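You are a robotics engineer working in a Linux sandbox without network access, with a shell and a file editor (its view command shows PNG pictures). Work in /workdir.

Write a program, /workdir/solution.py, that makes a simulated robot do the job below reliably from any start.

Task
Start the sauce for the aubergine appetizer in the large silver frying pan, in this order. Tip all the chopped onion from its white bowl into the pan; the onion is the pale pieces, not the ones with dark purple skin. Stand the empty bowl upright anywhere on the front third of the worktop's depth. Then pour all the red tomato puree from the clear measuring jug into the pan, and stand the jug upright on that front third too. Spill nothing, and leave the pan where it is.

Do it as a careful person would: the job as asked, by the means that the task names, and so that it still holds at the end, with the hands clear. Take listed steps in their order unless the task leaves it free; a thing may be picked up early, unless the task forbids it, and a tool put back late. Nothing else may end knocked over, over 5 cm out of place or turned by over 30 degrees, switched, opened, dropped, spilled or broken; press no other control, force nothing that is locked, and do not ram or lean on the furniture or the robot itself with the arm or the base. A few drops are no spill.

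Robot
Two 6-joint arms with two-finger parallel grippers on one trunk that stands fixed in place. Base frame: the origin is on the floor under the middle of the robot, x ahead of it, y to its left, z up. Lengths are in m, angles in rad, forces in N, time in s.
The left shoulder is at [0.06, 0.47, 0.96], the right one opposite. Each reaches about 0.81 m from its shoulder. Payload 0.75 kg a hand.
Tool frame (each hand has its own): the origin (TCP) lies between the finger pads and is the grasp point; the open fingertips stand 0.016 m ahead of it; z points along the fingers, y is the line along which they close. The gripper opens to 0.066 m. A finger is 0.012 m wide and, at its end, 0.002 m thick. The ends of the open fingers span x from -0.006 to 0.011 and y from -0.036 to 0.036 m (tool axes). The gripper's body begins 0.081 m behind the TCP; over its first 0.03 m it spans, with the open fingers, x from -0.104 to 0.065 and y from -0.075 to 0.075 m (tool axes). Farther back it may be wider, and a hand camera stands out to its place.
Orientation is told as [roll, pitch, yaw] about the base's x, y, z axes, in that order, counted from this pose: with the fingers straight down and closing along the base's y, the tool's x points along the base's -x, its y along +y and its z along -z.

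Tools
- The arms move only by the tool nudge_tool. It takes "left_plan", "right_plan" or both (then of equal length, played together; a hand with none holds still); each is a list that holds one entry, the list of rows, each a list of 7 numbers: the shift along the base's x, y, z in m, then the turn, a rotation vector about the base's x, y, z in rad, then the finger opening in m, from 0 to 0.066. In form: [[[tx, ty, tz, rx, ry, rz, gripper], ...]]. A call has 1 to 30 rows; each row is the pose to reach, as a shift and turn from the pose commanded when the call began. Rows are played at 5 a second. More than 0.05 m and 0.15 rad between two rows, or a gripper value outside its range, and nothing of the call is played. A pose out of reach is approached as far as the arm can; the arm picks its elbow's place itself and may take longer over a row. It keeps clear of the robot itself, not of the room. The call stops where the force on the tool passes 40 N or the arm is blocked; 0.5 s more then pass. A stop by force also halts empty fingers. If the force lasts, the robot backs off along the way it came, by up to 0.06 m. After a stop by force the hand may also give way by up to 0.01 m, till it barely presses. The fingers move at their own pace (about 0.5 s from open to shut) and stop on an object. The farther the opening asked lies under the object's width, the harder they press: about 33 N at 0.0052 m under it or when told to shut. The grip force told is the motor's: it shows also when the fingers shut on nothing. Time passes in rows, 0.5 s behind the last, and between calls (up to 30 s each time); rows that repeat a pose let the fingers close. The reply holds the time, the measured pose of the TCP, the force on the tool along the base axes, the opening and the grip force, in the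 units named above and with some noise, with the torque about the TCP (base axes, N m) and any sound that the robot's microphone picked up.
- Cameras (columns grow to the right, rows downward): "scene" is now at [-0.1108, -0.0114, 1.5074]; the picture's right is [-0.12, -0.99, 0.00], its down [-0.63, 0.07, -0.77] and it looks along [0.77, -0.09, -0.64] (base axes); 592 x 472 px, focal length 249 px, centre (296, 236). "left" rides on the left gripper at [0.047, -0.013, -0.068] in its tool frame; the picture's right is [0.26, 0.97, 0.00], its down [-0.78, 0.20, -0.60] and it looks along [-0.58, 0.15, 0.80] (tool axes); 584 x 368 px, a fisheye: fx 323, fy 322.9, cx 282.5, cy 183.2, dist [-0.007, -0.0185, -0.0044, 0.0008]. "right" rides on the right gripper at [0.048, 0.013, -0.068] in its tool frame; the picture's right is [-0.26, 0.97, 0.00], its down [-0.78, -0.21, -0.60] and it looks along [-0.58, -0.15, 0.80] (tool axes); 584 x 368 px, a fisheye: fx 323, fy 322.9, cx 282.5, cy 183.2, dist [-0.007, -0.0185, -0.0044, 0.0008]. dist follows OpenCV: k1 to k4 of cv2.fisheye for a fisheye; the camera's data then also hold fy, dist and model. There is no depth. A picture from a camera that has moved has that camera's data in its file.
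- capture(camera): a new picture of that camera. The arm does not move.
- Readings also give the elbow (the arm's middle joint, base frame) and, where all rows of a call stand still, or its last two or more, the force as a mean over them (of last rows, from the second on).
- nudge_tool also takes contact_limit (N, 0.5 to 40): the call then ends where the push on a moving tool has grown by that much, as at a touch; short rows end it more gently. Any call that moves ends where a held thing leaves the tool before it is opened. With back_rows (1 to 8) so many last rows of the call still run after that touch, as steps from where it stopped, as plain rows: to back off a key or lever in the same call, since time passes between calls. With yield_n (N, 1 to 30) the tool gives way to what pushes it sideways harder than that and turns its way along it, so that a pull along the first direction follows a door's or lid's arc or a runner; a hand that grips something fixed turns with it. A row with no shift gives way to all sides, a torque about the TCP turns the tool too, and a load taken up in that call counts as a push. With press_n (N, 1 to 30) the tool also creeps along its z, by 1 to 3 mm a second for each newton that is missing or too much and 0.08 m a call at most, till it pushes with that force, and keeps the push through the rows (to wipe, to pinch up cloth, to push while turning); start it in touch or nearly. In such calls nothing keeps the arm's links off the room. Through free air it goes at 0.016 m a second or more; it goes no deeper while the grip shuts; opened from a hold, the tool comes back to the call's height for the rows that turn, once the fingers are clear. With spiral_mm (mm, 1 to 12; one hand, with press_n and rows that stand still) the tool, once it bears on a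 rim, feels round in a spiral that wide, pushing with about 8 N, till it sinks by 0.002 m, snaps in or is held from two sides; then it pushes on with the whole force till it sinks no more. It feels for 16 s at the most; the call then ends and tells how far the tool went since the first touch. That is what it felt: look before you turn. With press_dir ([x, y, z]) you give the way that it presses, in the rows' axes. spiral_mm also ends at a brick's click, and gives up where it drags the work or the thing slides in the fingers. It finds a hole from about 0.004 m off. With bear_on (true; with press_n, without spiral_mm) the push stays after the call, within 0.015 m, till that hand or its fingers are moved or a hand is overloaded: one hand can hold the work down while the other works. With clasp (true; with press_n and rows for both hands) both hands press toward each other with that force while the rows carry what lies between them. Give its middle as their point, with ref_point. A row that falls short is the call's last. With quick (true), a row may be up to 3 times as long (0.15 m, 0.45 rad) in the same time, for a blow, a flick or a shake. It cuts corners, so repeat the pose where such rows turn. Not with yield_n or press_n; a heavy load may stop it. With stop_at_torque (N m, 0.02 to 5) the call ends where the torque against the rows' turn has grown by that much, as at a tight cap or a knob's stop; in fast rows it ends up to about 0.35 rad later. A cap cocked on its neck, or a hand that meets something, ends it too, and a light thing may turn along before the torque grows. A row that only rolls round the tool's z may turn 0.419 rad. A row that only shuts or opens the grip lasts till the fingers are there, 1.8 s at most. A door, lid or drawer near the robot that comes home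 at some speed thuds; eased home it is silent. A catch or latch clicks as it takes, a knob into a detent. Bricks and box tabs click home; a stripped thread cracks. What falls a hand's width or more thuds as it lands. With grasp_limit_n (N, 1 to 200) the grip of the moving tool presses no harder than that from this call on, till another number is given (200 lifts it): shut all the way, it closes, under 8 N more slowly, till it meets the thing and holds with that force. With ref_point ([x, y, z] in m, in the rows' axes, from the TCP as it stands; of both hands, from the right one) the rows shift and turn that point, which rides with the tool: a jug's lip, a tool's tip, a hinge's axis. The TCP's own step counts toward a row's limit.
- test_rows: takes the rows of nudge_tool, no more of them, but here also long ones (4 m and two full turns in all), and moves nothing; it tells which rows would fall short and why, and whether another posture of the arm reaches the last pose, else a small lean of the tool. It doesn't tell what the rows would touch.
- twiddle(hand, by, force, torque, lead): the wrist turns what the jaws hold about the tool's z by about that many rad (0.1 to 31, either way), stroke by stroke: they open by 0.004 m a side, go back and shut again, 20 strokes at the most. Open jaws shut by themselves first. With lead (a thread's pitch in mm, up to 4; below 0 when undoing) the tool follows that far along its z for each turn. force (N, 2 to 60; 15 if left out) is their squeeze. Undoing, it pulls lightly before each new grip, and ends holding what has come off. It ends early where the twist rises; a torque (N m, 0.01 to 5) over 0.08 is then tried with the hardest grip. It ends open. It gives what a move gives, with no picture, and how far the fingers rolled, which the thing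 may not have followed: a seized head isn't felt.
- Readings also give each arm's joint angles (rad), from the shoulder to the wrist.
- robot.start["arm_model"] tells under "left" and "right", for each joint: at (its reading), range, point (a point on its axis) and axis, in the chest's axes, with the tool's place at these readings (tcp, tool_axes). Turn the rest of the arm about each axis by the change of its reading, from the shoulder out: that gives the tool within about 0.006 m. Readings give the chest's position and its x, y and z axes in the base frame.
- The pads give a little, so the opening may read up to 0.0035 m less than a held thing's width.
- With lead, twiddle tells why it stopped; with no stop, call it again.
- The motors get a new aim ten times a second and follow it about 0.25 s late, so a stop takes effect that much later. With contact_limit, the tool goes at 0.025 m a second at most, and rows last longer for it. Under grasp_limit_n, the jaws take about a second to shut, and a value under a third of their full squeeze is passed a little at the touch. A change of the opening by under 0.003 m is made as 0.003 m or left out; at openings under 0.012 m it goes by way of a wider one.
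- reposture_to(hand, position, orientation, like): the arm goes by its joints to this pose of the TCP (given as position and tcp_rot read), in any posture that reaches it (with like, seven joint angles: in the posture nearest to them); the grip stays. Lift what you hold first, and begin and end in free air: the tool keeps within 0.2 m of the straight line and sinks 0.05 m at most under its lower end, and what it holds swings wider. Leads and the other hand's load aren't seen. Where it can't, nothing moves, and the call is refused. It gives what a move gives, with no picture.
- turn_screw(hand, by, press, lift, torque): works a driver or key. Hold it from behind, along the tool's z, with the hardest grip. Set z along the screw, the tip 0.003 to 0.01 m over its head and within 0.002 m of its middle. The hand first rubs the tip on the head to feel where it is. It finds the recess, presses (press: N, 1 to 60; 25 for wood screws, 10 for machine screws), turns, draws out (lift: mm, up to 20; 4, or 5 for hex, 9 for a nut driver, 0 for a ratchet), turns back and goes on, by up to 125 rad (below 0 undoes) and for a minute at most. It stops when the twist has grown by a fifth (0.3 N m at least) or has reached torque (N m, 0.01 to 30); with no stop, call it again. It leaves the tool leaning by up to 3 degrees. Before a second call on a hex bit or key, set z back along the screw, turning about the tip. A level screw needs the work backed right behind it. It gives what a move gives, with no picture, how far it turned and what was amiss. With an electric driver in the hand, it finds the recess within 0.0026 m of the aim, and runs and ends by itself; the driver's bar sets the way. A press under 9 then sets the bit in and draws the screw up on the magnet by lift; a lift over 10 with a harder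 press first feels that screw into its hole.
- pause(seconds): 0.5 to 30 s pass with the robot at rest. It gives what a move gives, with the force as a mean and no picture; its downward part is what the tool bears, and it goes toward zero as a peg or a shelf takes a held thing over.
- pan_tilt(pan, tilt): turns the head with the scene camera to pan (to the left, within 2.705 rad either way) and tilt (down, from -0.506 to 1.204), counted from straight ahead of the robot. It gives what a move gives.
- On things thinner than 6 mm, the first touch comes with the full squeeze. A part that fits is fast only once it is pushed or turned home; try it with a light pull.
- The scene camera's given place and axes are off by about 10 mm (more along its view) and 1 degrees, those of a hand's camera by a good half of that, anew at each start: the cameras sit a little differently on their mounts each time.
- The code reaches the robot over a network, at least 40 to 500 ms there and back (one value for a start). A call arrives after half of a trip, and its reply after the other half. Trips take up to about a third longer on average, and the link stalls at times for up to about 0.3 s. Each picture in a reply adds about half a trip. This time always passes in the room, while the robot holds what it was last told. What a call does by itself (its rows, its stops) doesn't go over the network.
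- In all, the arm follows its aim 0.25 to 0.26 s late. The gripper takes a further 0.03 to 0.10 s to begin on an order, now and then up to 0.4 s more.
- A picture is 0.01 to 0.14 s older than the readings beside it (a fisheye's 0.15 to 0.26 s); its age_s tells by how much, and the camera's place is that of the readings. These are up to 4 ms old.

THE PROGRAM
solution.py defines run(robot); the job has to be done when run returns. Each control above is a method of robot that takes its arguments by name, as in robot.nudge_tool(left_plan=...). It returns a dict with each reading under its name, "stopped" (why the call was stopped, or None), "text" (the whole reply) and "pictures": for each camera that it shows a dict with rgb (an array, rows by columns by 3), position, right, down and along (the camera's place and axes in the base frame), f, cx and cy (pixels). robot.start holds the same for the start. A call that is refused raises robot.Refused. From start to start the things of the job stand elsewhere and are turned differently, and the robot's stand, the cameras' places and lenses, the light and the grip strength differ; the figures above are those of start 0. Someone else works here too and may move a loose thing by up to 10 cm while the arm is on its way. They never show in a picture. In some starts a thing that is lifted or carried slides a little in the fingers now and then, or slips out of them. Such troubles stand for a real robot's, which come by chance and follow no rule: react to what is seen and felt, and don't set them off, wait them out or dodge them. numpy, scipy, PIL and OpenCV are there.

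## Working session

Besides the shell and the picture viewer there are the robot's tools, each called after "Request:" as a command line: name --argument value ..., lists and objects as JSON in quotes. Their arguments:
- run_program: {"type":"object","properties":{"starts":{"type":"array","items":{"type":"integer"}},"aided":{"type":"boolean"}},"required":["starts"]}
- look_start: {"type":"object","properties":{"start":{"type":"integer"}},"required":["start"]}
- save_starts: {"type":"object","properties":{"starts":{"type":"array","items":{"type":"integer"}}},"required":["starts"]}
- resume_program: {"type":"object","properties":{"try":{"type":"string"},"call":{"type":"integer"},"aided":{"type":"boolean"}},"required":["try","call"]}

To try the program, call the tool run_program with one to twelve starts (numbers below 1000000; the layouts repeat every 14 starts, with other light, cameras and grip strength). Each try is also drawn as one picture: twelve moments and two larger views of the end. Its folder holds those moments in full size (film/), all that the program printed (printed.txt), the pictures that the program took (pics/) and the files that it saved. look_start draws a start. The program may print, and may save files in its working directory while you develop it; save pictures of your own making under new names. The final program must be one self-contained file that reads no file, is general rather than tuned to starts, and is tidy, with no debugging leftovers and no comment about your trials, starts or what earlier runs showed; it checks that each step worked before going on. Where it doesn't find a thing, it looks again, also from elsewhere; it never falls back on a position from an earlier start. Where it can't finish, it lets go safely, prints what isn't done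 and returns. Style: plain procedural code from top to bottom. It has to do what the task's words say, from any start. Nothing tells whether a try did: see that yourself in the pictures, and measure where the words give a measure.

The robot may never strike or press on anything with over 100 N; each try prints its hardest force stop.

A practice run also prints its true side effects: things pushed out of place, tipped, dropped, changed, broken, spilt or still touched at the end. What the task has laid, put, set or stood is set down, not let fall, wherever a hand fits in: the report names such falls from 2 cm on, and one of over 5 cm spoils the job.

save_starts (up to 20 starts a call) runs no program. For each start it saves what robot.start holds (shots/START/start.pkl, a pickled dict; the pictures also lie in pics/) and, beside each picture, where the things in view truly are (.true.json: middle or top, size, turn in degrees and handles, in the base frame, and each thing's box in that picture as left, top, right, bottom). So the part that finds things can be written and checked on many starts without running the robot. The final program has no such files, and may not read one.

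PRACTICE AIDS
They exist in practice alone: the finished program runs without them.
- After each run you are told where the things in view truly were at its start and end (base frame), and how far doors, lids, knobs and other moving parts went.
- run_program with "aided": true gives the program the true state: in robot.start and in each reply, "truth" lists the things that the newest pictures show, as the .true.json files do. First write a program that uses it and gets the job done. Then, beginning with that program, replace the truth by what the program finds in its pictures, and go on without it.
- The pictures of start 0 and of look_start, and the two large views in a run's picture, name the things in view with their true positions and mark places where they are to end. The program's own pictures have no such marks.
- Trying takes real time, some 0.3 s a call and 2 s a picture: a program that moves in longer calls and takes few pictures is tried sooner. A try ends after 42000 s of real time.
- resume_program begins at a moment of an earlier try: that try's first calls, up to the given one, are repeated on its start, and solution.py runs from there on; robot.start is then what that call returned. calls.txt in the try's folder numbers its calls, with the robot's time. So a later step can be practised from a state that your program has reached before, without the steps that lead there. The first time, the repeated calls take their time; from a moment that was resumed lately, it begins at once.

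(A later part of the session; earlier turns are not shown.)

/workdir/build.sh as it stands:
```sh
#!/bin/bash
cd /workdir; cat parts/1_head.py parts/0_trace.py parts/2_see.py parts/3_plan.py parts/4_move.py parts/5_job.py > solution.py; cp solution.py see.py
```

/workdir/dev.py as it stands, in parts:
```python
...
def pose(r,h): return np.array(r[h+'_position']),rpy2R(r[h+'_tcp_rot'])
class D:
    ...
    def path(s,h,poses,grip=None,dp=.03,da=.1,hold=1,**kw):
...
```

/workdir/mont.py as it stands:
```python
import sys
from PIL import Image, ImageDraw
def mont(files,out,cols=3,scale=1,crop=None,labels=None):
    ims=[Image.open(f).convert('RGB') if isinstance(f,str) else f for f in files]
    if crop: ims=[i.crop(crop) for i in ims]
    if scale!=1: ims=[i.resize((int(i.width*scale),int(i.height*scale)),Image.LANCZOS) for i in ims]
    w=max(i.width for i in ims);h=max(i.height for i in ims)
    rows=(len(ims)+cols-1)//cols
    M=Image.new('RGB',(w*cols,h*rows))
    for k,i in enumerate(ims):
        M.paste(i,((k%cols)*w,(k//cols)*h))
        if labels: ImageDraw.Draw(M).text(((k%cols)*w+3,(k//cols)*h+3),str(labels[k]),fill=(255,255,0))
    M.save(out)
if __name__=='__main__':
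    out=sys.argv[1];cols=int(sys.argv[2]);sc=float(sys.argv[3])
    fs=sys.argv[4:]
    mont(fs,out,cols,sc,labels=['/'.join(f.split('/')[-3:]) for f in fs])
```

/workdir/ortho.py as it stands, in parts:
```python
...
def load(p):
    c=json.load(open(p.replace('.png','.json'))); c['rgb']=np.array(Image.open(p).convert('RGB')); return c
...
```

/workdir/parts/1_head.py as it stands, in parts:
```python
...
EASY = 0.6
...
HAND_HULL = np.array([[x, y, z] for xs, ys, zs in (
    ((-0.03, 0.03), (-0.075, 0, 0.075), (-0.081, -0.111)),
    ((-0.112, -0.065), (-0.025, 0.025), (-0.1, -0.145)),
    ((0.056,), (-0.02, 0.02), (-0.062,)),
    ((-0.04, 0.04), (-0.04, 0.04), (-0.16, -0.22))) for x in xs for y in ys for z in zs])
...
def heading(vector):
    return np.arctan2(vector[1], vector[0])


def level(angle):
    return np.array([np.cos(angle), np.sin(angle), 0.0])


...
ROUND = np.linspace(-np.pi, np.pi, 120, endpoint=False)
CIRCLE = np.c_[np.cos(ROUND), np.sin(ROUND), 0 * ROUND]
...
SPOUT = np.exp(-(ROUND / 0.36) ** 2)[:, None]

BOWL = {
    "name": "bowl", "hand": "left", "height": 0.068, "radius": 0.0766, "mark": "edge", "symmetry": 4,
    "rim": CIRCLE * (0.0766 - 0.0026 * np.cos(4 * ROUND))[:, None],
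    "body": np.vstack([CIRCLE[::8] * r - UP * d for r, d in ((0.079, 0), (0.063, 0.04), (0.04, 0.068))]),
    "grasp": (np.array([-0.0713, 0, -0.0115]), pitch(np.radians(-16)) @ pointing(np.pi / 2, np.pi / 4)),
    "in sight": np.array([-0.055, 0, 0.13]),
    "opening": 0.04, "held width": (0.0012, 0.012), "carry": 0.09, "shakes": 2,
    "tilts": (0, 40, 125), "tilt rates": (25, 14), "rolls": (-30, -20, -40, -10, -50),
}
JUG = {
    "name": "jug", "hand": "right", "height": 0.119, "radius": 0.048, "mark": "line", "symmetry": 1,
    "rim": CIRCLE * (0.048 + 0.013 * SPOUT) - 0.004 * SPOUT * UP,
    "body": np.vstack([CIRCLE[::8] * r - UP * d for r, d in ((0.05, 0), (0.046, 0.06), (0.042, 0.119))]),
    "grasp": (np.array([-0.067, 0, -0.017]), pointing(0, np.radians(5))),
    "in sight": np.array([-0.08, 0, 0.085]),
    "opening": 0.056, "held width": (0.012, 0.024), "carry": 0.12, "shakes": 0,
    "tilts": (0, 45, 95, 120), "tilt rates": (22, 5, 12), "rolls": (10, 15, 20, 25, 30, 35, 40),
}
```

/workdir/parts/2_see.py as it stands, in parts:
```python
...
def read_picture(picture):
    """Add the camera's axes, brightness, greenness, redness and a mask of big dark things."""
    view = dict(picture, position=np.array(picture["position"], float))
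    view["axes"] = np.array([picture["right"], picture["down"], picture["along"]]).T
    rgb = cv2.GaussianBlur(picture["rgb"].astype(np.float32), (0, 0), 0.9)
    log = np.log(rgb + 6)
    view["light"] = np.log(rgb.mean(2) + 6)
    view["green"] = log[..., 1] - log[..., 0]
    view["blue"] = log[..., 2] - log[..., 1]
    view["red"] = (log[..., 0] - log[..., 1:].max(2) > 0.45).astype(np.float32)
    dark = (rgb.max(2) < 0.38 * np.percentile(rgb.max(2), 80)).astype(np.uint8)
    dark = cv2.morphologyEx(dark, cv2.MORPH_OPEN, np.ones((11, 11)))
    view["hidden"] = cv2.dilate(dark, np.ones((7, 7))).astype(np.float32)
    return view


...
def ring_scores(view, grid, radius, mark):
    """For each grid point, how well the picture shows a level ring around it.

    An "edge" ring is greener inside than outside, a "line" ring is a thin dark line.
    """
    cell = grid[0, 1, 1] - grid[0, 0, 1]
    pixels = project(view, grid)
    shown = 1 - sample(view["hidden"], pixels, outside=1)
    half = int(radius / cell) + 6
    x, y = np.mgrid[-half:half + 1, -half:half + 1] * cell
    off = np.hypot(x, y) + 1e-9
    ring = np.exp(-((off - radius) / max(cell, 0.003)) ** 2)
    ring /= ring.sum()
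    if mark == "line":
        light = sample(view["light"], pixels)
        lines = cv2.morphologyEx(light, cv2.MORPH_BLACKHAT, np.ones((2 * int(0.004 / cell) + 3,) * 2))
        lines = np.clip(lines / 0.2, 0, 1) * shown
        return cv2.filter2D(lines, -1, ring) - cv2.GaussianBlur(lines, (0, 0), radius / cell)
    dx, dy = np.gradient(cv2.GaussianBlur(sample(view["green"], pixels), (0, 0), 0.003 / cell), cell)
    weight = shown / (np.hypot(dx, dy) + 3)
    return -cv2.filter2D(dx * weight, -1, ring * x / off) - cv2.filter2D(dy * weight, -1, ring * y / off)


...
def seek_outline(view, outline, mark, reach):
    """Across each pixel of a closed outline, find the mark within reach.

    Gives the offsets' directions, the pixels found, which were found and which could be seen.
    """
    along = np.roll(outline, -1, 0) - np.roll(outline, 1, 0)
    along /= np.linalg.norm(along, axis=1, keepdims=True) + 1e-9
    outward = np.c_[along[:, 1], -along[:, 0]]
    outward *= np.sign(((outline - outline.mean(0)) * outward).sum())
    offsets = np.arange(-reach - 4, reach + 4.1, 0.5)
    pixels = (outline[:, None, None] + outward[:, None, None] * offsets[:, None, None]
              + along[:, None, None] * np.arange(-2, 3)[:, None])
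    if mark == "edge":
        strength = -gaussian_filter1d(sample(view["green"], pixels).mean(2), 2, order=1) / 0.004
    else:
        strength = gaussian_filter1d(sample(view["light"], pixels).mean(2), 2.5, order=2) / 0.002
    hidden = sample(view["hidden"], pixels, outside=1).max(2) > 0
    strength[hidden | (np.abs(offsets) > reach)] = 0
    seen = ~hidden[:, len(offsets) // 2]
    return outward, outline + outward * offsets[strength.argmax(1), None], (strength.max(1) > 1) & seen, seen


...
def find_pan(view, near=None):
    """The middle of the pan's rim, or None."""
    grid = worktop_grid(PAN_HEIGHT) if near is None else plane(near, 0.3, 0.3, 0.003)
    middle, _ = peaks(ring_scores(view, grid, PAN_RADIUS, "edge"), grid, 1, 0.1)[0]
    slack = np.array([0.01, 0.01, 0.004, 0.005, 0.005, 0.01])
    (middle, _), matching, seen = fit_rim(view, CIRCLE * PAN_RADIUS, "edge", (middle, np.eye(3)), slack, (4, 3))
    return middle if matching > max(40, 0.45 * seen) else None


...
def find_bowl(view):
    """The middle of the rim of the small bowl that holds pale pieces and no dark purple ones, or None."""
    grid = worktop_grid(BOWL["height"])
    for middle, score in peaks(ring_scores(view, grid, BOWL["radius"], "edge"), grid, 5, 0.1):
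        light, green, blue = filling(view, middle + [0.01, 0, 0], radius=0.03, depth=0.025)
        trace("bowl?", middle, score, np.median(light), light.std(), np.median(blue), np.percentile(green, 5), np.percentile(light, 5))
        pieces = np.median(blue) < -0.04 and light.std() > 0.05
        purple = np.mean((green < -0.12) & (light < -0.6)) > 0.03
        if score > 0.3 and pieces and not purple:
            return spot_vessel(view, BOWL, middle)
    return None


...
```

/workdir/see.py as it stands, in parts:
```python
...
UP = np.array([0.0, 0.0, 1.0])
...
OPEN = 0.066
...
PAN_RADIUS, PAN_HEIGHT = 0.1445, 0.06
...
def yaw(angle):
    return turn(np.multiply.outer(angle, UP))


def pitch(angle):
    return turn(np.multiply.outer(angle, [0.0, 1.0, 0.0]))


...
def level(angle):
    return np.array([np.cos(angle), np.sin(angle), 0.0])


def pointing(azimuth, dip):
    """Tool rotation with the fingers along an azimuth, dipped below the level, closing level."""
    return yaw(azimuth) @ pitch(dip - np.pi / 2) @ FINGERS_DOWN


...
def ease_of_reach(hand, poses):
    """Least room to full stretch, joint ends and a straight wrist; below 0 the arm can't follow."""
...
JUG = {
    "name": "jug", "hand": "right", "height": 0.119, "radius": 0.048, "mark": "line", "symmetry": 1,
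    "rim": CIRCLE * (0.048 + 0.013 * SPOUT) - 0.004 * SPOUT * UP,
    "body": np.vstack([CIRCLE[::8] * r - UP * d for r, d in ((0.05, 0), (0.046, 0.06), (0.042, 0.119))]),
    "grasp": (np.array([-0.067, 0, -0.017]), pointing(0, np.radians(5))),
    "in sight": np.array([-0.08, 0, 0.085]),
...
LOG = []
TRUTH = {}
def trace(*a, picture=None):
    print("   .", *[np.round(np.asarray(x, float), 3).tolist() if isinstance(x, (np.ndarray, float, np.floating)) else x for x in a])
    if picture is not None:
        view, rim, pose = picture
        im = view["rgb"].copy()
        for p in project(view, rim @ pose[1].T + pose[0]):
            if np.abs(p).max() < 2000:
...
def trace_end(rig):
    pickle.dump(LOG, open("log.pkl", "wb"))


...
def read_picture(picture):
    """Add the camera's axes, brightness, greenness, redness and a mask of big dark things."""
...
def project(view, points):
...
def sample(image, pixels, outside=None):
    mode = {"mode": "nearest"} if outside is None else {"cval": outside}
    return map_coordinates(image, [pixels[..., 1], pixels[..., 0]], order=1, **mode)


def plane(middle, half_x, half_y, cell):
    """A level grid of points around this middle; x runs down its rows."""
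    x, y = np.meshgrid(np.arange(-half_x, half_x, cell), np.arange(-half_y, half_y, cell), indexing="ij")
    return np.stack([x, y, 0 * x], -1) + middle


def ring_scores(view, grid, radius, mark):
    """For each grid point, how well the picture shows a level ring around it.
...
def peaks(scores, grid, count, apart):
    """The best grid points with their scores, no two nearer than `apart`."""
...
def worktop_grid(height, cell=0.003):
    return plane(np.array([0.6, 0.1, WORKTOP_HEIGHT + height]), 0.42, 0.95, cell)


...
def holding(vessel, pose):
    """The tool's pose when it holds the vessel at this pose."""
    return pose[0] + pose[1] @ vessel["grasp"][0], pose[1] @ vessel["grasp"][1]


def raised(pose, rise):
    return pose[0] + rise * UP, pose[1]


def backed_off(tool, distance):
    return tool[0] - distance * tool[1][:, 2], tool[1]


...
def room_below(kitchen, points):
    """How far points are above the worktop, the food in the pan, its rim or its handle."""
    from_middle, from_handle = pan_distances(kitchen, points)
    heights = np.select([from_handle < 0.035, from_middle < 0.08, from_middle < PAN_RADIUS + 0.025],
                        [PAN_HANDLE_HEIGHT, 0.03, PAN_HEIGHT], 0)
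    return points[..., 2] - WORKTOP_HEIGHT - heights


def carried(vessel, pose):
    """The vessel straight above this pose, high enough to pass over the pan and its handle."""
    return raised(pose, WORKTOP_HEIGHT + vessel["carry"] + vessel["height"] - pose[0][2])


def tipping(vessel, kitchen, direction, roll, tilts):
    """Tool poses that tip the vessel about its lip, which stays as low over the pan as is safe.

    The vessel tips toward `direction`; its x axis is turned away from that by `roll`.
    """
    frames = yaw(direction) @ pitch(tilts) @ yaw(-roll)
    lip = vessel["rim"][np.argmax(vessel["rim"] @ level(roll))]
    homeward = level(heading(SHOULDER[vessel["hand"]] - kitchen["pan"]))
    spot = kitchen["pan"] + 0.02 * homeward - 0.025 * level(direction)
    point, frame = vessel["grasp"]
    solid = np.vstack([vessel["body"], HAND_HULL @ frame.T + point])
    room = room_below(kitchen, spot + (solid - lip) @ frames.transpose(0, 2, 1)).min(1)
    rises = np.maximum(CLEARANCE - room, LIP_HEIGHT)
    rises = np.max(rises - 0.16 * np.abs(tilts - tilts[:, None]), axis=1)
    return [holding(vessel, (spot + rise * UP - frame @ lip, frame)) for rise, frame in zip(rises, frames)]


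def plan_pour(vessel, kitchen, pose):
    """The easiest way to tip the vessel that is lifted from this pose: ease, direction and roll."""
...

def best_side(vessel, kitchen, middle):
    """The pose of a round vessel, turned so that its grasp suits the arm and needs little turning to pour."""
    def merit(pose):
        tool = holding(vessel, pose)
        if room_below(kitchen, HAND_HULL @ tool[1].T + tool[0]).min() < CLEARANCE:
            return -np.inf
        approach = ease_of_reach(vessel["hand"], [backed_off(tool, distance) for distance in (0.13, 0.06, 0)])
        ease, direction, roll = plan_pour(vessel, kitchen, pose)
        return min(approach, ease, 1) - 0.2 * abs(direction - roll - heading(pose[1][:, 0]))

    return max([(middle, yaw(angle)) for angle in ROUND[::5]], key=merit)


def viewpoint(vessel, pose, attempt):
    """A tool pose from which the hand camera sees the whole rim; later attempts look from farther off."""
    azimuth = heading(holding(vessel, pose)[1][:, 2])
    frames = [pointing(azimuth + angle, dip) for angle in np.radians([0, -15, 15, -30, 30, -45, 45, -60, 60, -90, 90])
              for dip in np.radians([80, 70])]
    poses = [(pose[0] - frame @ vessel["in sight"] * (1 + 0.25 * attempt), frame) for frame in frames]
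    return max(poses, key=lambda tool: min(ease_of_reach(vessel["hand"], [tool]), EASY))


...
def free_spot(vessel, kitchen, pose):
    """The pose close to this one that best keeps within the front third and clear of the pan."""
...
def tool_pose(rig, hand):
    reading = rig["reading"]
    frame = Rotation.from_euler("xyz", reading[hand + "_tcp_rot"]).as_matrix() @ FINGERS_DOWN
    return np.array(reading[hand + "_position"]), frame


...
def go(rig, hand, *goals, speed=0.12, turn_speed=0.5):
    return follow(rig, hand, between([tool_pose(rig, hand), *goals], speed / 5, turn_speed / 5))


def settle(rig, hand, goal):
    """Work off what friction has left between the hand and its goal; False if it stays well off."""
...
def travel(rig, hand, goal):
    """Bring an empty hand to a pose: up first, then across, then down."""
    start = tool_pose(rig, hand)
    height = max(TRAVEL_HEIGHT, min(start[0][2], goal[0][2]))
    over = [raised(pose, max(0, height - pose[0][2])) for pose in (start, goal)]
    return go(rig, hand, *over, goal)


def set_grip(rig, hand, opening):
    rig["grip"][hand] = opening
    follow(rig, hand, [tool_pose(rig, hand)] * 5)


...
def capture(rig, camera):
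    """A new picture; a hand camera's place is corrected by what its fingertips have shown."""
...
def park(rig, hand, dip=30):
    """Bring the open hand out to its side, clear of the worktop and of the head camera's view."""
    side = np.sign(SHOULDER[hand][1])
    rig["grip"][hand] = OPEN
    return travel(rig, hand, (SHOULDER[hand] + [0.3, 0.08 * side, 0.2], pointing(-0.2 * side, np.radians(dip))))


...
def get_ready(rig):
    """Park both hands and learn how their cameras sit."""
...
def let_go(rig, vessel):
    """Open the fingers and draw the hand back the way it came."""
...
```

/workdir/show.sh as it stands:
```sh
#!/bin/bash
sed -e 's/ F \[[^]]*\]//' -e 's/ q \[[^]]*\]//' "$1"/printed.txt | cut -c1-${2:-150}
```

```bash
cd /workdir; cat > t11.py <<'E'
from see import *
import itertools
rad=np.radians
def rimgrasp(al,be,depth=.02):
    return yaw(rad(al))@np.array([-.0465+.05*depth,0,-depth]), yaw(rad(al))@pitch(rad(-3))@pointing(-np.sign(be)*np.pi/2,np.pi/2-rad(abs(be)))
C=[('handle dip%d'%d,(np.array([-.066,0,-.045]),pointing(0,rad(d)))) for d in (5,20,30,45,60)]
C+=[('rim al%d be%d'%(a,b),rimgrasp(a,b)) for a in (45,-45,60,-60,90,-90) for b in (30,45,60)]
if __name__=='__main__':
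  for name,g in C:
    out=[]
    for pan in ((.55,0),(.55,-.05),(.45,-.05)):
        k=dict(pan=np.r_[pan,.92],handle=np.array([0,-1.,0]))
        V=dict(JUG,grasp=g); pose=(np.r_[pan[0]+.065,pan[1]-.271,.979],yaw(np.pi/2))
        e0=ease_of_reach('right',[backed_off(holding(V,pose),.05),holding(V,pose),holding(V,carried(V,pose))])
        res=[]
        for roll in (-30,-15,0,15,30):
            b=max((ease_of_reach('right',tipping(V,k,rad(d),rad(roll),rad(np.linspace(0,112,10)))),d) for d in range(-180,180,10))
            res.append('%.1f@%d'%b)
        out.append('g%.1f '%e0+' '.join(res))
    print(name,' | '.join(out))
E
python3 t11.py
```

```text
handle dip5 g0.8 0.6@-40 -1.3@-40 -3.2@-40 -1.4@120 0.5@120 | g0.5 1.4@-40 -0.5@-40 -2.4@-40 -0.6@120 1.3@120 | g1.6 2.8@-30 0.9@-30 -0.9@-30 0.8@120 2.6@120
handle dip20 g0.6 0.4@-40 -1.4@-40 -3.2@-40 -1.6@120 0.2@120 | g0.5 1.2@-40 -0.6@-40 -2.4@-40 -0.7@120 1.1@120 | g2.1 2.6@-30 0.8@-30 -0.9@130 0.6@120 2.3@120
handle dip30 g0.4 0.2@-40 -1.5@-40 -3.2@-40 -1.7@120 -0.0@120 | g0.3 1.1@-40 -0.7@-40 -2.4@-40 -0.8@120 0.8@120 | g2.2 2.4@-30 0.7@-30 -0.9@130 0.5@130 2.1@120
handle dip45 g0.1 -0.1@-40 -1.6@-40 -3.1@-40 -1.9@120 -0.4@120 | g0.0 0.7@-40 -0.8@-40 -2.3@-40 -1.0@120 0.5@120 | g2.3 2.0@-30 0.6@-30 -0.9@-30 0.4@130 1.7@130
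handle dip60 g-0.3 -0.5@-40 -1.7@-40 -3.0@-40 -2.0@120 -0.8@120 | g-0.3 0.4@-40 -0.9@-40 -2.2@-40 -1.1@120 0.0@120 | g2.0 1.5@-40 0.5@-30 -0.7@-30 0.2@130 1.4@130
rim al45 be30 g0.0 -1.8@-40 -2.6@-40 -2.4@120 -1.4@120 -0.6@120 | g0.1 -1.1@-40 -2.0@-40 -1.5@120 -0.6@120 0.1@120 | g2.3 0.4@-40 -0.5@-30 -0.0@130 0.8@130 1.6@130
rim al45 be45 g1.1 -2.0@-40 -2.7@130 -1.6@120 -0.4@120 0.6@120 | g1.2 -1.3@-40 -1.8@120 -0.7@120 0.4@120 1.3@120 | g2.0 0.0@-40 -0.2@130 0.8@130 1.8@130 2.4@130
rim al45 be60 g1.8 -2.2@-40 -2.3@130 -0.9@120 0.4@120 1.5@130 | g2.1 -1.3@-40 -1.3@120 0.1@120 1.3@120 1.3@120 | g2.0 -0.1@-30 0.3@130 1.5@130 1.8@120 1.2@90
rim al-45 be30 g0.6 -0.5@130 -0.2@130 -0.3@140 -0.1@140 -0.3@150 | g1.1 0.2@120 0.4@130 0.5@120 0.6@140 0.4@150 | g3.0 1.8@130 1.9@140 1.8@150 1.8@160 1.6@170
rim al-45 be45 g1.2 0.7@130 0.9@130 0.8@140 0.8@140 0.5@160 | g1.8 1.4@120 1.6@130 1.5@140 1.3@140 1.0@150 | g3.2 1.9@120 2.0@130 1.9@140 1.3@140 0.9@160
rim al-45 be60 g1.8 1.3@120 1.6@130 1.4@120 0.7@120 0.3@130 | g2.4 1.7@110 1.9@120 1.7@110 1.2@110 0.5@120 | g3.5 2.0@110 2.2@120 1.6@120 1.1@120 0.7@-120
rim al60 be30 g-0.6 -1.1@-40 -2.0@-40 -2.9@-40 -2.1@120 -1.2@120 | g-0.5 -0.5@-40 -1.3@-40 -2.2@-40 -1.3@120 -0.5@120 | g1.7 1.0@-40 0.2@-40 -0.7@-30 0.2@130 1.0@130
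rim al60 be45 g0.3 -1.1@-40 -2.2@-40 -2.5@120 -1.3@120 -0.2@120 | g0.4 -0.5@-40 -1.5@-40 -1.6@120 -0.5@120 0.6@120 | g2.6 1.0@-40 -0.2@-40 -0.1@130 0.9@130 2.0@130
rim al60 be60 g1.2 -1.1@-40 -2.4@-40 -2.0@120 -0.6@120 0.7@120 | g1.2 -0.3@-40 -1.6@-40 -1.1@120 0.3@120 1.5@120 | g2.9 1.2@-30 -0.4@-40 0.4@130 1.6@130 1.8@120
rim al-60 be30 g0.1 -0.4@130 -0.3@130 -0.4@140 -0.4@140 -0.7@150 | g0.6 0.3@120 0.4@130 0.3@140 0.3@140 0.0@150 | g2.5 1.7@140 1.8@140 1.6@150 1.5@170 1.4@-180
rim al-60 be45 g0.4 0.8@130 0.7@130 0.5@140 0.2@150 -0.0@170 | g1.0 1.4@130 1.4@130 1.2@140 1.0@150 0.8@170 | g2.5 2.1@130 2.0@140 1.4@140 1.0@150 0.9@170
rim al-60 be60 g0.7 1.6@130 1.1@120 0.6@130 0.1@140 0.1@150 | g1.4 1.8@120 1.7@110 1.0@110 0.5@120 0.2@140 | g2.4 2.2@120 1.8@120 1.2@120 0.6@-120 0.2@150
rim al90 be30 g-1.9 0.1@-40 -0.6@-40 -1.6@-40 -2.5@-40 -2.6@120 | g-1.8 0.6@-40 -0.1@-40 -1.0@-40 -1.8@-40 -1.8@120 | g0.4 2.1@-40 1.5@-40 0.6@-40 -0.3@-30 -0.3@130
rim al90 be45 g-1.4 0.6@-40 -0.4@-40 -1.6@-40 -2.8@-40 -2.0@120 | g-1.4 1.1@-40 0.1@-40 -1.0@-40 -2.0@-40 -1.2@120 | g0.9 2.7@-40 1.7@-40 0.6@-30 -0.5@-30 0.2@120
rim al90 be60 g-1.0 1.1@-40 -0.2@-40 -1.6@-40 -2.8@120 -1.5@120 | g-1.0 1.7@-40 0.5@-40 -0.8@-40 -1.9@120 -0.7@120 | g1.4 2.7@-30 2.1@-30 0.7@-30 -0.5@120 0.8@120
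rim al-90 be30 g-1.1 -0.8@130 -1.0@130 -1.2@150 -1.4@170 -1.6@-160 | g-0.6 -0.0@130 -0.2@130 -0.5@140 -0.7@160 -0.9@-170 | g1.1 1.5@140 1.3@150 1.2@160 1.0@170 0.7@170
rim al-90 be45 g-1.4 0.0@140 -0.3@160 -0.5@-180 -0.6@-160 -0.7@-150 | g-0.7 0.8@140 0.5@160 0.3@-180 0.2@-170 -0.2@-170 | g0.6 1.6@140 1.0@150 1.0@170 0.8@-170 0.7@-70
rim al-90 be60 g-1.5 0.5@130 0.1@140 -0.5@150 -0.9@160 -0.8@-70 | g-0.8 0.9@120 0.3@130 0.2@140 -0.5@150 -0.3@-70 | g0.3 1.2@120 0.7@-110 0.3@140 0.7@-170 0.5@-40
```

```bash
cd /workdir; python3 - <<'E'
from PIL import Image
from mont import mont
fs=['runs/009_start14/pics/076_scene.png','runs/009_start14/film/08_100s.png','runs/009_start14/pics/078_scene.png']
ims=[Image.open(f).convert('RGB') for f in fs]; print([i.size for i in ims])
mont([i.resize((592,472)).crop((300,150,460,270)) for i in ims],'v/m.png',3,2.6)
E
sed -n 70,80p runs/009_start14/calls.txt | cut -c1-160
```

```text
[(592, 472), (640, 400), (592, 472)]
70 102.9 s nudge_tool
71 104.5 s nudge_tool
72 105.3 s nudge_tool
73 109.3 s nudge_tool
74 110.4 s pan_tilt
75 110.5 s capture
76 112.1 s pan_tilt
77 112.2 s capture
78 113.8 s pan_tilt
79 113.9 s capture
80 115.5 s pan_tilt
```

View /workdir/v/m.png

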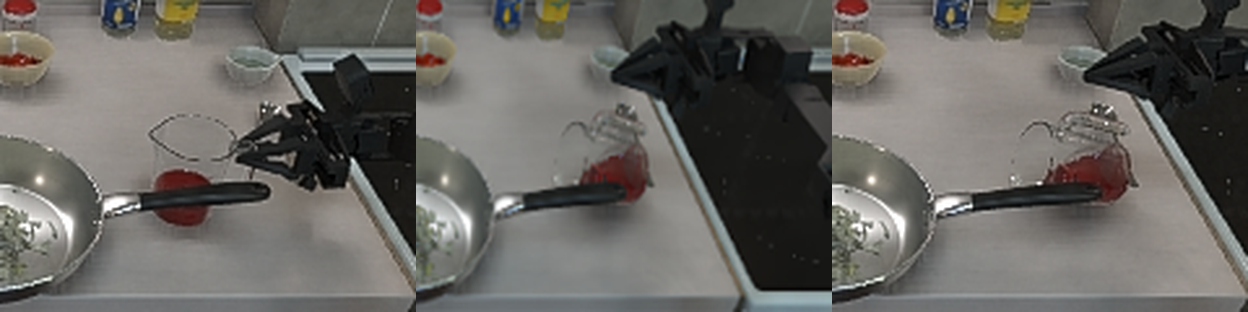

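```bash
cd /workdir; cat > exp1.py <<'E'
import sys; sys.path.insert(0,'/workdir')
import see
from see import *
see.trace_move=lambda *a:None
rad=np.radians
def rimgrasp(al,be,depth=.02):
    return yaw(rad(al))@np.array([-.0465+.05*depth,0,-depth]), yaw(rad(al))@pitch(rad(-3))@pointing(-np.sign(be)*np.pi/2,np.pi/2-rad(abs(be)))
def hg(r,z,d): return np.array([-r,0,-z]),pointing(0,rad(d))
C=[('h5 z25',hg(.066,.025,5),.056),('h5 z45',hg(.066,.045,5),.056),('h25 z45',hg(.066,.045,25),.056),('h25 z50 deep',hg(.058,.05,25),.056),('h45 z45',hg(.066,.045,45),.056),('rim-45',rimgrasp(-45,45,.013),.03)]
def run(robot):
    rig = {"robot": robot, "reading": robot.start, "grip": {"left": OPEN, "right": OPEN}, "mount": {}}
    park(rig,'left'); park(rig,'right'); robot.pan_tilt(pan=-.2,tilt=.75)
    def tr():
        t=[t for t in robot.capture(camera='scene')['truth'] if t['name']=='tomato jug'][0]; return t
    def rd(): return tool_pose(rig,'right')[0].round(3).tolist(),rig['reading']['right_grip_width'],round(rig['reading']['right_finger_force'])
    for name,g,op in C:
        t=tr()
        if t['tilt']>3: print('tipped',t); break
        V=dict(JUG,grasp=g,opening=op); pose=(np.array(t['centre'])+.059*UP-.011*level(rad(t['yaw'])),yaw(rad(t['yaw'])+np.pi)); tool=holding(V,pose); ready=backed_off(tool,.055)
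        travel(rig,'right',(ready[0]*[1,1,0]+UP*1.06,tool[1])); rig['grip']['right']=op
        go(rig,'right',ready,speed=.08); settle(rig,'right',ready); go(rig,'right',backed_off(tool,.02),speed=.05); settle(rig,'right',backed_off(tool,.02)); go(rig,'right',tool,speed=.05); settle(rig,'right',tool)
        set_grip(rig,'right',0.); t=tr(); print(name,'shut',rd(),t['centre'],t['yaw'],t['tilt'])
        up=(tool[0]+[.008,0,.03],tool[1]); go(rig,'right',up,speed=.04); settle(rig,'right',up); t=tr(); print('   up',rd(),t['centre'],t['yaw'],t['tilt'],t['foot_top_z'])
        for n in (18,15,12,9,7,5):
            if t['tilt']>12: break
            rig['reading']=robot.nudge_tool(right_plan=[[[0,0,0,0,0,0,0]]*6],grasp_limit_n=n); t=tr(); print('   lim',n,rd(),t['centre'],t['yaw'],t['tilt'],t['foot_top_z'])
        rig['reading']=robot.nudge_tool(right_plan=[[[0,0,0,0,0,0,0]]*3],grasp_limit_n=200)
        go(rig,'right',tool,speed=.03); settle(rig,'right',tool); let_go(rig,V)
E
cp exp1.py solution.py
```

```text
(no output)
```

Request:
run_program --starts '[17]' --aided true

```text
start 17: the program ran to its end; ended at 189 s after 165 calls; force stops 0; side effects: none; picture: runs/010_start17/film.png
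truly, at the start (base frame, m): onion bowl middle [0.567, 0.223, 0.895], turned 7.0 degrees; frying pan middle [0.5, -0.153, 0.905], turned -90.0 degrees; worktop top [0.532, 0.214, 0.86], turned -90.0 degrees; tomato jug middle [0.565, -0.332, 0.92], turned -90.0 degrees
truly, at the end (base frame, m): onion bowl middle [0.567, 0.223, 0.895], turned 7.0 degrees; frying pan middle [0.497, -0.149, 0.905], turned -93.0 degrees; worktop top [0.532, 0.214, 0.86], turned -90.0 degrees; tomato jug middle [0.569, -0.318, 0.92], turned -129.0 degrees; top narrow drawer middle [0.6, -0.42, 0.735], slid to 0.0 (shut 0.0, open 0.38); tablespoon middle [0.7, -0.5, 0.869], turned 0.0 degrees; aubergine bowl middle [0.53, 0.75, 0.903], turned -90.0 degrees; pepper bowl middle [0.895, -0.1, 0.89], turned -60.0 degrees
truly, parts that move: oven temperature knob turns from 0 (shut) to 250 (open) degrees: 0 at the start, 0 to 0 on the way, 0 at the end; oven mode knob turns from 0 (shut) to 120 (open) degrees: 0 at the start, 0 to 0 on the way, 0 at the end; top narrow drawer slides from 0 (shut) to 380 (open) mm: 0 at the start, 0 to 0 on the way, 0 at the end; second narrow drawer slides from 0 (shut) to 380 (open) mm: 0 at the start, 0 to 0 on the way, 0 at the end
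([0.565, -0.387, 0.954], 0.0168, 22) [0.567, -0.331, 0.924] -97.0 7
   up ([0.574, -0.387, 0.983], 0.0168, 22) [0.577, -0.331, 0.953] -98.0 8 [0.885, 1.021]
   lim 18 ([0.574, -0.387, 0.985], 0.0168, 22) [0.577, -0.331, 0.955] -98.0 8 [0.887, 1.023]
   lim 15 ([0.574, -0.386, 0.986], 0.0171, 14) [0.573, -0.346, 0.934] -94.0 20 [0.85, 1.018]
h5 z45 shut ([0.566, -0.386, 0.936], 0.0171, 22) [0.569, -0.331, 0.923] -96.0 6
   up ([0.574, -0.385, 0.962], 0.0171, 21) [0.575, -0.331, 0.938] -95.0 11 [0.862, 1.013]
   lim 18 ([0.574, -0.385, 0.963], 0.0171, 22) [0.576, -0.331, 0.938] -95.0 11 [0.862, 1.014]
   lim 15 ([0.575, -0.385, 0.966], 0.0168, 13) [0.575, -0.336, 0.933] -94.0 18 [0.85, 1.016]
h25 z45 shut ([0.56, -0.388, 0.934], 0.0178, 22) [0.569, -0.333, 0.922] -102.0 3
   up ([0.569, -0.387, 0.964], 0.0178, 22) [0.574, -0.335, 0.933] -99.0 18 [0.85, 1.015]
h25 z50 deep shut ([0.555, -0.378, 0.928], 0.0164, 22) [0.566, -0.33, 0.922] -106.0 4
   up ([0.564, -0.379, 0.959], 0.0164, 22) [0.571, -0.332, 0.933] -102.0 18 [0.85, 1.016]
h45 z45 shut ([0.551, -0.384, 0.933], 0.0185, 22) [0.564, -0.33, 0.921] -107.0 1
   up ([0.559, -0.384, 0.964], 0.0168, 22) [0.567, -0.339, 0.928] -107.0 11 [0.853, 1.004]
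   lim 18 ([0.559, -0.384, 0.966], 0.0168, 22) [0.567, -0.34, 0.929] -107.0 11 [0.853, 1.005]
   lim 15 ([0.559, -0.384, 0.966], 0.0168, 13) [0.567, -0.34, 0.929] -107.0 12 [0.852, 1.005]
   lim 12 ([0.558, -0.384, 0.967], 0.0168, 13) [0.567, -0.34, 0.929] -107.0 12 [0.852, 1.005]
   lim 9 ([0.558, -0.384, 0.967], 0.0171, 9) [0.567, -0.34, 0.929] -107.0 12 [0.852, 1.006]
   lim 7 ([0.558, -0.384, 0.968], 0.0171, 7) [0.567, -0.34, 0.929] -107.0 12 [0.852, 1.006]
   lim 5 ([0.558, -0.384, 0.969], 0.0171, 5) [0.567, -0.341, 0.93] -107.0 13 [0.852, 1.007]
rim-45 shut ([0.531, -0.323, 0.967], 0.0073, 22) [0.57, -0.309, 0.922] -107.0 3
   up ([0.54, -0.322, 0.991], 0.0073, 22) [0.579, -0.309, 0.945] -107.0 3 [0.882, 1.008]
   lim 18 ([0.54, -0.322, 0.991], 0.0073, 22) [0.579, -0.309, 0.946] -107.0 3 [0.882, 1.009]
   lim 15 ([0.54, -0.322, 0.991], 0.0073, 14) [0.578, -0.309, 0.946] -107.0 3 [0.883, 1.009]
   lim 12 ([0.54, -0.322, 0.991], 0.0073, 13) [0.578, -0.309, 0.946] -107.0 3 [0.883, 1.009]
   lim 9 ([0.539, -0.322, 0.991], 0.0084, 8) [0.574, -0.317, 0.939] -109.0 11 [0.866, 1.012]
   lim 7 ([0.54, -0.322, 0.992], 0.0084, 7) [0.574, -0.317, 0.94] -109.0 11 [0.867, 1.013]
   lim 5 ([0.539, -0.322, 0.992], 0.0084, 6) [0.574, -0.317, 0.94] -109.0 11 [0.867, 1.013]
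```

```bash
cd /workdir; cat > t12.py <<'E'
from see import *
import see,pickle,sys
from mont import mont
from PIL import Image
see.trace=lambda *a,**k:None
ims=[]
for f in ('runs/009_start21','runs/009_start14','runs/009_start17','runs/008_start2'):
    L=[e for e in pickle.load(open(f+'/log.pkl','rb')) if e['camera']=='scene']; e=L[0]; v=read_picture(e['picture'])
    pt=np.array(e['truth']['frying pan']['centre'])+[0,.1025,.015]
    g=plane(pt,.2,.2,.0015); px=project(v,g)[::-1,::-1].astype(np.float32)
    ims.append(Image.fromarray(cv2.remap(v['rgb'],px[...,0],px[...,1],cv2.INTER_CUBIC)))
    gr=sample(v['green'],px); ims.append(Image.fromarray(np.clip((gr-np.median(gr))*900+128,0,255).astype(np.uint8)))
    G=worktop_grid(PAN_HEIGHT); print(f,[((p-pt).round(3)[:2].tolist(),round(float(s),2)) for p,s in peaks(ring_scores(v,G,PAN_RADIUS,'edge'),G,4,.1)])
mont(ims,'v/m.png',4,1.2)
E
python3 t12.py
```

```text
runs/009_start21 [([0.065, 0.878], 0.28), ([0.26, 0.323], 0.26), ([-0.016, 0.674], 0.25), ([0.335, 0.644], 0.23)]
runs/009_start14 [([-0.004, 0.006], 0.32), ([-0.043, 0.639], 0.28), ([-0.043, 0.261], 0.27), ([-0.109, -0.267], 0.26)]
runs/009_start17 [([-0.023, 0.011], 0.3), ([-0.056, 0.638], 0.27), ([-0.05, 0.536], 0.26), ([0.517, 0.35], 0.26)]
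runs/008_start2 [([-0.033, 0.02], 0.29), ([-0.048, 0.68], 0.28), ([0.534, 0.383], 0.26), ([-0.045, 0.566], 0.25)]
```

View /workdir/v/m.png

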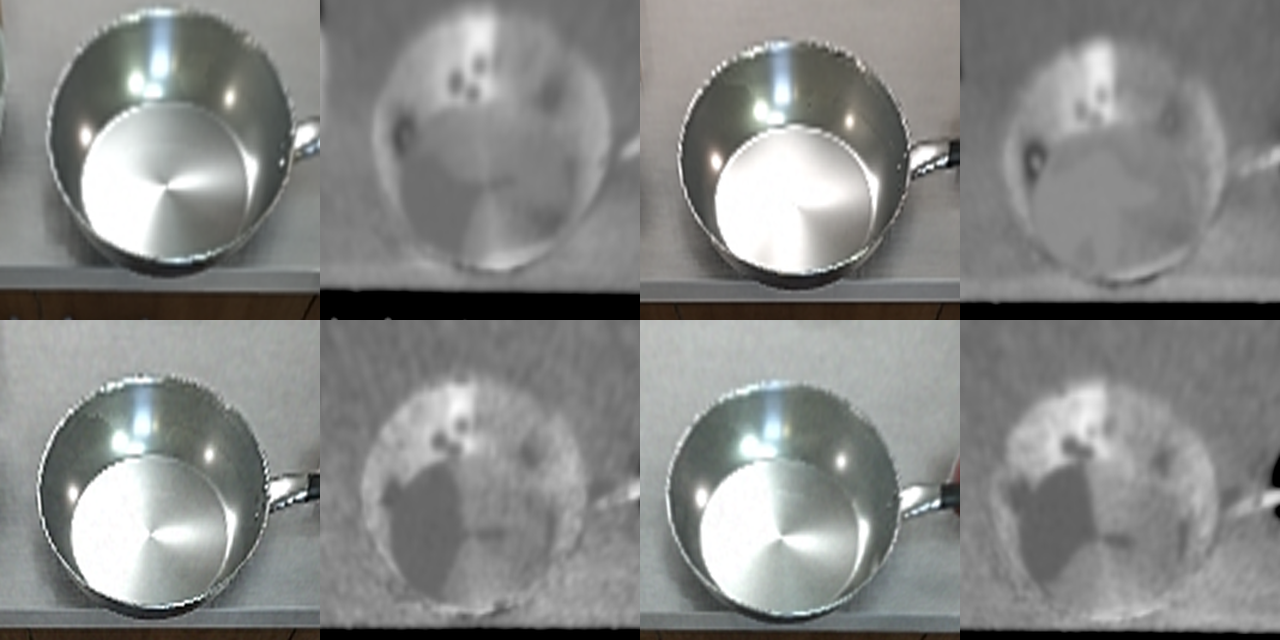

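```bash
cd /workdir; python3 - <<'E'
s=open('parts/1_head.py').read()
a=s.index('BOWL = {')
s=s[:a]+'''BOWL = {
    "name": "bowl", "hand": "left", "height": 0.068, "radius": 0.0766, "lip": 0.0766,
    "mark": "green", "rim": CIRCLE * (0.0766 - 0.0026 * np.cos(4 * ROUND))[:, None], "symmetry": 4,
    "body": np.vstack([CIRCLE[::8] * r - UP * d for r, d in ((0.079, 0), (0.063, 0.04), (0.04, 0.068))]),
    "in sight": np.array([-0.055, 0, 0.13]),
    "grasp": (np.array([-0.0703, 0, -0.0125]), pitch(np.radians(-16)) @ pointing(np.pi / 2, np.pi / 4)),
    "opening": 0.04, "held width": (0.0012, 0.012), "carry": 0.09,
    "tilts": (0, 40, 125), "tilt rates": (25, 14), "rolls": (-30, -20, -40), "shakes": 2,
}
JUG = {
    "name": "jug", "hand": "right", "height": 0.119, "radius": 0.048, "lip": 0.059,
    "mark": "line", "rim": CIRCLE * (0.048 + 0.013 * SPOUT) - 0.004 * SPOUT * UP, "symmetry": 1,
    "body": np.vstack([CIRCLE[::8] * r - UP * d for r, d in ((0.059, 0), (0.046, 0.06), (0.042, 0.119))]),
    "in sight": np.array([-0.08, 0, 0.085]),
    "grasp": (np.array([-0.043, 0, -0.014]), pitch(np.radians(-3)) @ pointing(-np.pi / 2, np.pi / 4)),
    "opening": 0.034, "held width": (0.0012, 0.014), "carry": 0.125,
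    "tilts": (0, 40, 95, 120), "tilt rates": (22, 5, 12), "rolls": (30, 20, 40), "shakes": 0,
}


'''
s=s.replace('''def level(angle):''','''def wrapped(angle):
    return (angle + np.pi) % (2 * np.pi) - np.pi


def level(angle):''')
open('parts/1_head.py','w').write(s)

s=open('parts/2_see.py').read()
s=s.replace('''    view["blue"] =''','''    view["dark"] = -0.2 * view["light"]
    view["blue"] =''')
s=s.replace('''sample(view["green"], pixels), (0, 0), 0.003 / cell)''','''sample(view[mark], pixels), (0, 0), 0.003 / cell)''')
s=s.replace('''    if mark == "edge":
        strength = -gaussian_filter1d(sample(view["green"], pixels).mean(2), 2, order=1) / 0.004
    else:
        strength = gaussian_filter1d(sample(view["light"], pixels).mean(2), 2.5, order=2) / 0.002
''','''    if mark == "line":
        strength = gaussian_filter1d(sample(view["light"], pixels).mean(2), 2.5, order=2) / 0.002
    else:
        strength = -gaussian_filter1d(sample(view[mark], pixels).mean(2), 2, order=1) / 0.004
''')
s=s.replace('''An "edge" ring is greener inside than outside, a "line" ring is a thin dark line.''','''A "green" ring is greener inside than outside, a "dark" one darker, a "line" ring is a thin dark line.''')
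s=s.replace('BOWL["radius"], "edge")','BOWL["radius"], "green")').replace('PAN_RADIUS, "edge"','PAN_RADIUS, "dark"')
open('parts/2_see.py','w').write(s)

s=open('parts/3_plan.py').read()
s=s.replace('''    lip = vessel["rim"][np.argmax(vessel["rim"] @ level(roll))]
''','''    lip = vessel["lip"] * level(roll)
''')
a=s.index('def best_side'); b=s.index('def viewpoint')
s=s[:a]+'''def best_side(vessel, kitchen, middle, spout=None):
    """The vessel's pose with x pointing from the best place to pinch its wall to the opposite side.

    The place suits the arm, needs little turning, keeps off a jug's handle and lets it pour by its spout.
    """
    def merit(pose):
        tool, side = holding(vessel, pose), heading(pose[1][:, 0])
        if room_below(kitchen, HAND_HULL @ tool[1].T + tool[0]).min() < 0.005:
            return -np.inf
        if spout is not None and np.radians(-75) < wrapped(spout - side) < np.radians(39):
            return -np.inf
        approach = ease_of_reach(vessel["hand"], [backed_off(tool, 0.06), tool])
        ease, direction, roll = plan_pour(vessel, kitchen, pose)
        askew = abs(direction - roll - side) if spout is None else 3 * abs(wrapped(spout - side - roll))
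        return 2 * min(approach, ease, EASY) - 0.2 * askew

    return max([(middle, yaw((spout or 0) + angle)) for angle in np.radians(np.arange(0, 360, 10))], key=merit)


'''+s[b:]
open('parts/3_plan.py','w').write(s)

s=open('parts/0_trace.py').read()
s=s.replace('TRUTH = {}\n','TRUTH = {}\nOUT = []\ndef note(*a):\n    if not OUT:\n        OUT.append(open("trace.txt", "w", buffering=1) if "/runs/" in __import__("os").getcwd() else __import__("sys").stdout)\n    print(*a, file=OUT[0])\n').replace('    print("','    note("')
open('parts/0_trace.py','w').write(s)
E
./build.sh; sed -i 's#/printed.txt#/trace.txt#' show.sh
cat > t9.py <<'E'
from see import *
import time
for pan,b in (((.45,-.05),(.459,.237)),((.55,-.05),(.618,.218)),((.5,0),(.557,.284)),((.55,0),(.574,.279)),((.45,0),(.489,.282))):
  k=dict(pan=np.r_[pan,.92],handle=np.array([0,-1.,0]),edge=np.array([pan[0]-.093,0,.83]),inward=np.array([1.,0,0]))
  for V,m,sp in ((BOWL,np.r_[b,.928],None),(JUG,np.r_[pan[0]+.065,pan[1]-.271,.979],np.pi/2)):
    t=time.time(); pose=best_side(V,k,m,sp); pl=plan_pour(V,k,pose); v=viewpoint(V,pose,0)
    tl=np.radians(np.arange(0,126,15.)); lipz=[round((p-R@V['grasp'][1].T@V['grasp'][0]+R@V['grasp'][1].T@level(pl[2])*V['lip'])[2],3) for p,R in tipping(V,k,pl[1],pl[2],tl)]
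    print(pan,V['name'],np.degrees(heading(pose[1][:,0])).round(),'ease %.2f'%pl[0],np.degrees(pl[1:]).round(),np.array(lipz)[3:],'spot',free_spot(V,k,pose)[0].round(3)[:2],'view az',np.degrees(heading(v[1][:,2])).round(),v[1][2,2].round(2),round(time.time()-t,1))
E
python3 t9.py
cat > exp2.py <<'E'
import sys; sys.path.insert(0,'/workdir')
import see
from see import *
def run(robot):
    rig = {"robot": robot, "reading": robot.start, "grip": {"left": OPEN, "right": OPEN}, "mount": {}}
    get_ready(rig); rig['reading']=robot.pan_tilt(pan=0,tilt=.75); capture(rig,'scene')
    pan=np.array(TRUTH['frying pan']['centre'])+[0,.1025,.015]
    k=dict(pan=pan,handle=np.array([0,-1.,0]),edge=np.array([pan[0]-.093,0,.83]),inward=np.array([1.,0,0]))
    for V,n,off,sp in ((BOWL,'onion bowl',[0,0,.034],None),(JUG,'tomato jug',[0,.011,.059],np.pi/2)):
        h=V['hand']; pose=best_side(V,k,np.array(TRUTH[n]['centre'])+off,sp)
        travel(rig,h,viewpoint(V,pose,0)); capture(rig,h); capture(rig,'scene')
        ready=backed_off(holding(V,pose),.06); go(rig,h,raised(ready,.01),ready); settle(rig,h,ready); capture(rig,h); capture(rig,'scene')
        park(rig,h)
    capture(rig,'scene')
    trace_end(rig)
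E
cp exp2.py solution.py
```

```text
(0.45, -0.05) bowl -120.0 ease 1.14 [-144.  -30.] [0.967 0.947 0.935 0.935 0.935 0.943] spot [0.459 0.237] view az -45.0 -0.98 1.3
(0.45, -0.05) jug 50.0 ease 1.88 [134.  30.] [1.017 0.99  0.959 0.961 0.973 0.987] spot [ 0.535 -0.321] view az -37.0 -0.98 1.2
(0.55, -0.05) bowl -110.0 ease 1.10 [-134.  -30.] [0.967 0.947 0.935 0.935 0.935 0.943] spot [0.608 0.218] view az -35.0 -0.98 1.5
(0.55, -0.05) jug 50.0 ease 1.70 [134.  30.] [1.017 0.99  0.959 0.961 0.973 0.987] spot [ 0.635 -0.321] view az -37.0 -0.98 1.3
(0.5, 0) bowl -110.0 ease 1.11 [-134.  -30.] [0.967 0.947 0.935 0.935 0.935 0.943] spot [0.557 0.284] view az -35.0 -0.98 1.4
(0.5, 0) jug 50.0 ease 1.76 [134.  30.] [1.017 0.99  0.959 0.961 0.973 0.987] spot [ 0.585 -0.271] view az -37.0 -0.98 1.3
(0.55, 0) bowl -110.0 ease 1.14 [-122.  -30.] [0.967 0.947 0.935 0.935 0.935 0.943] spot [0.574 0.279] view az -35.0 -0.98 1.3
(0.55, 0) jug 50.0 ease 1.04 [134.  30.] [1.017 0.99  0.959 0.961 0.973 0.987] spot [ 0.635 -0.271] view az -37.0 -0.94 1.4
(0.45, 0) bowl -110.0 ease 0.93 [-140.  -30.] [0.967 0.947 0.935 0.935 0.935 0.943] spot [0.489 0.282] view az -35.0 -0.98 1.2
(0.45, 0) jug 50.0 ease 2.10 [140.  30.] [1.017 0.99  0.959 0.961 0.973 0.987] spot [ 0.535 -0.271] view az -37.0 -0.98 1.2
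```

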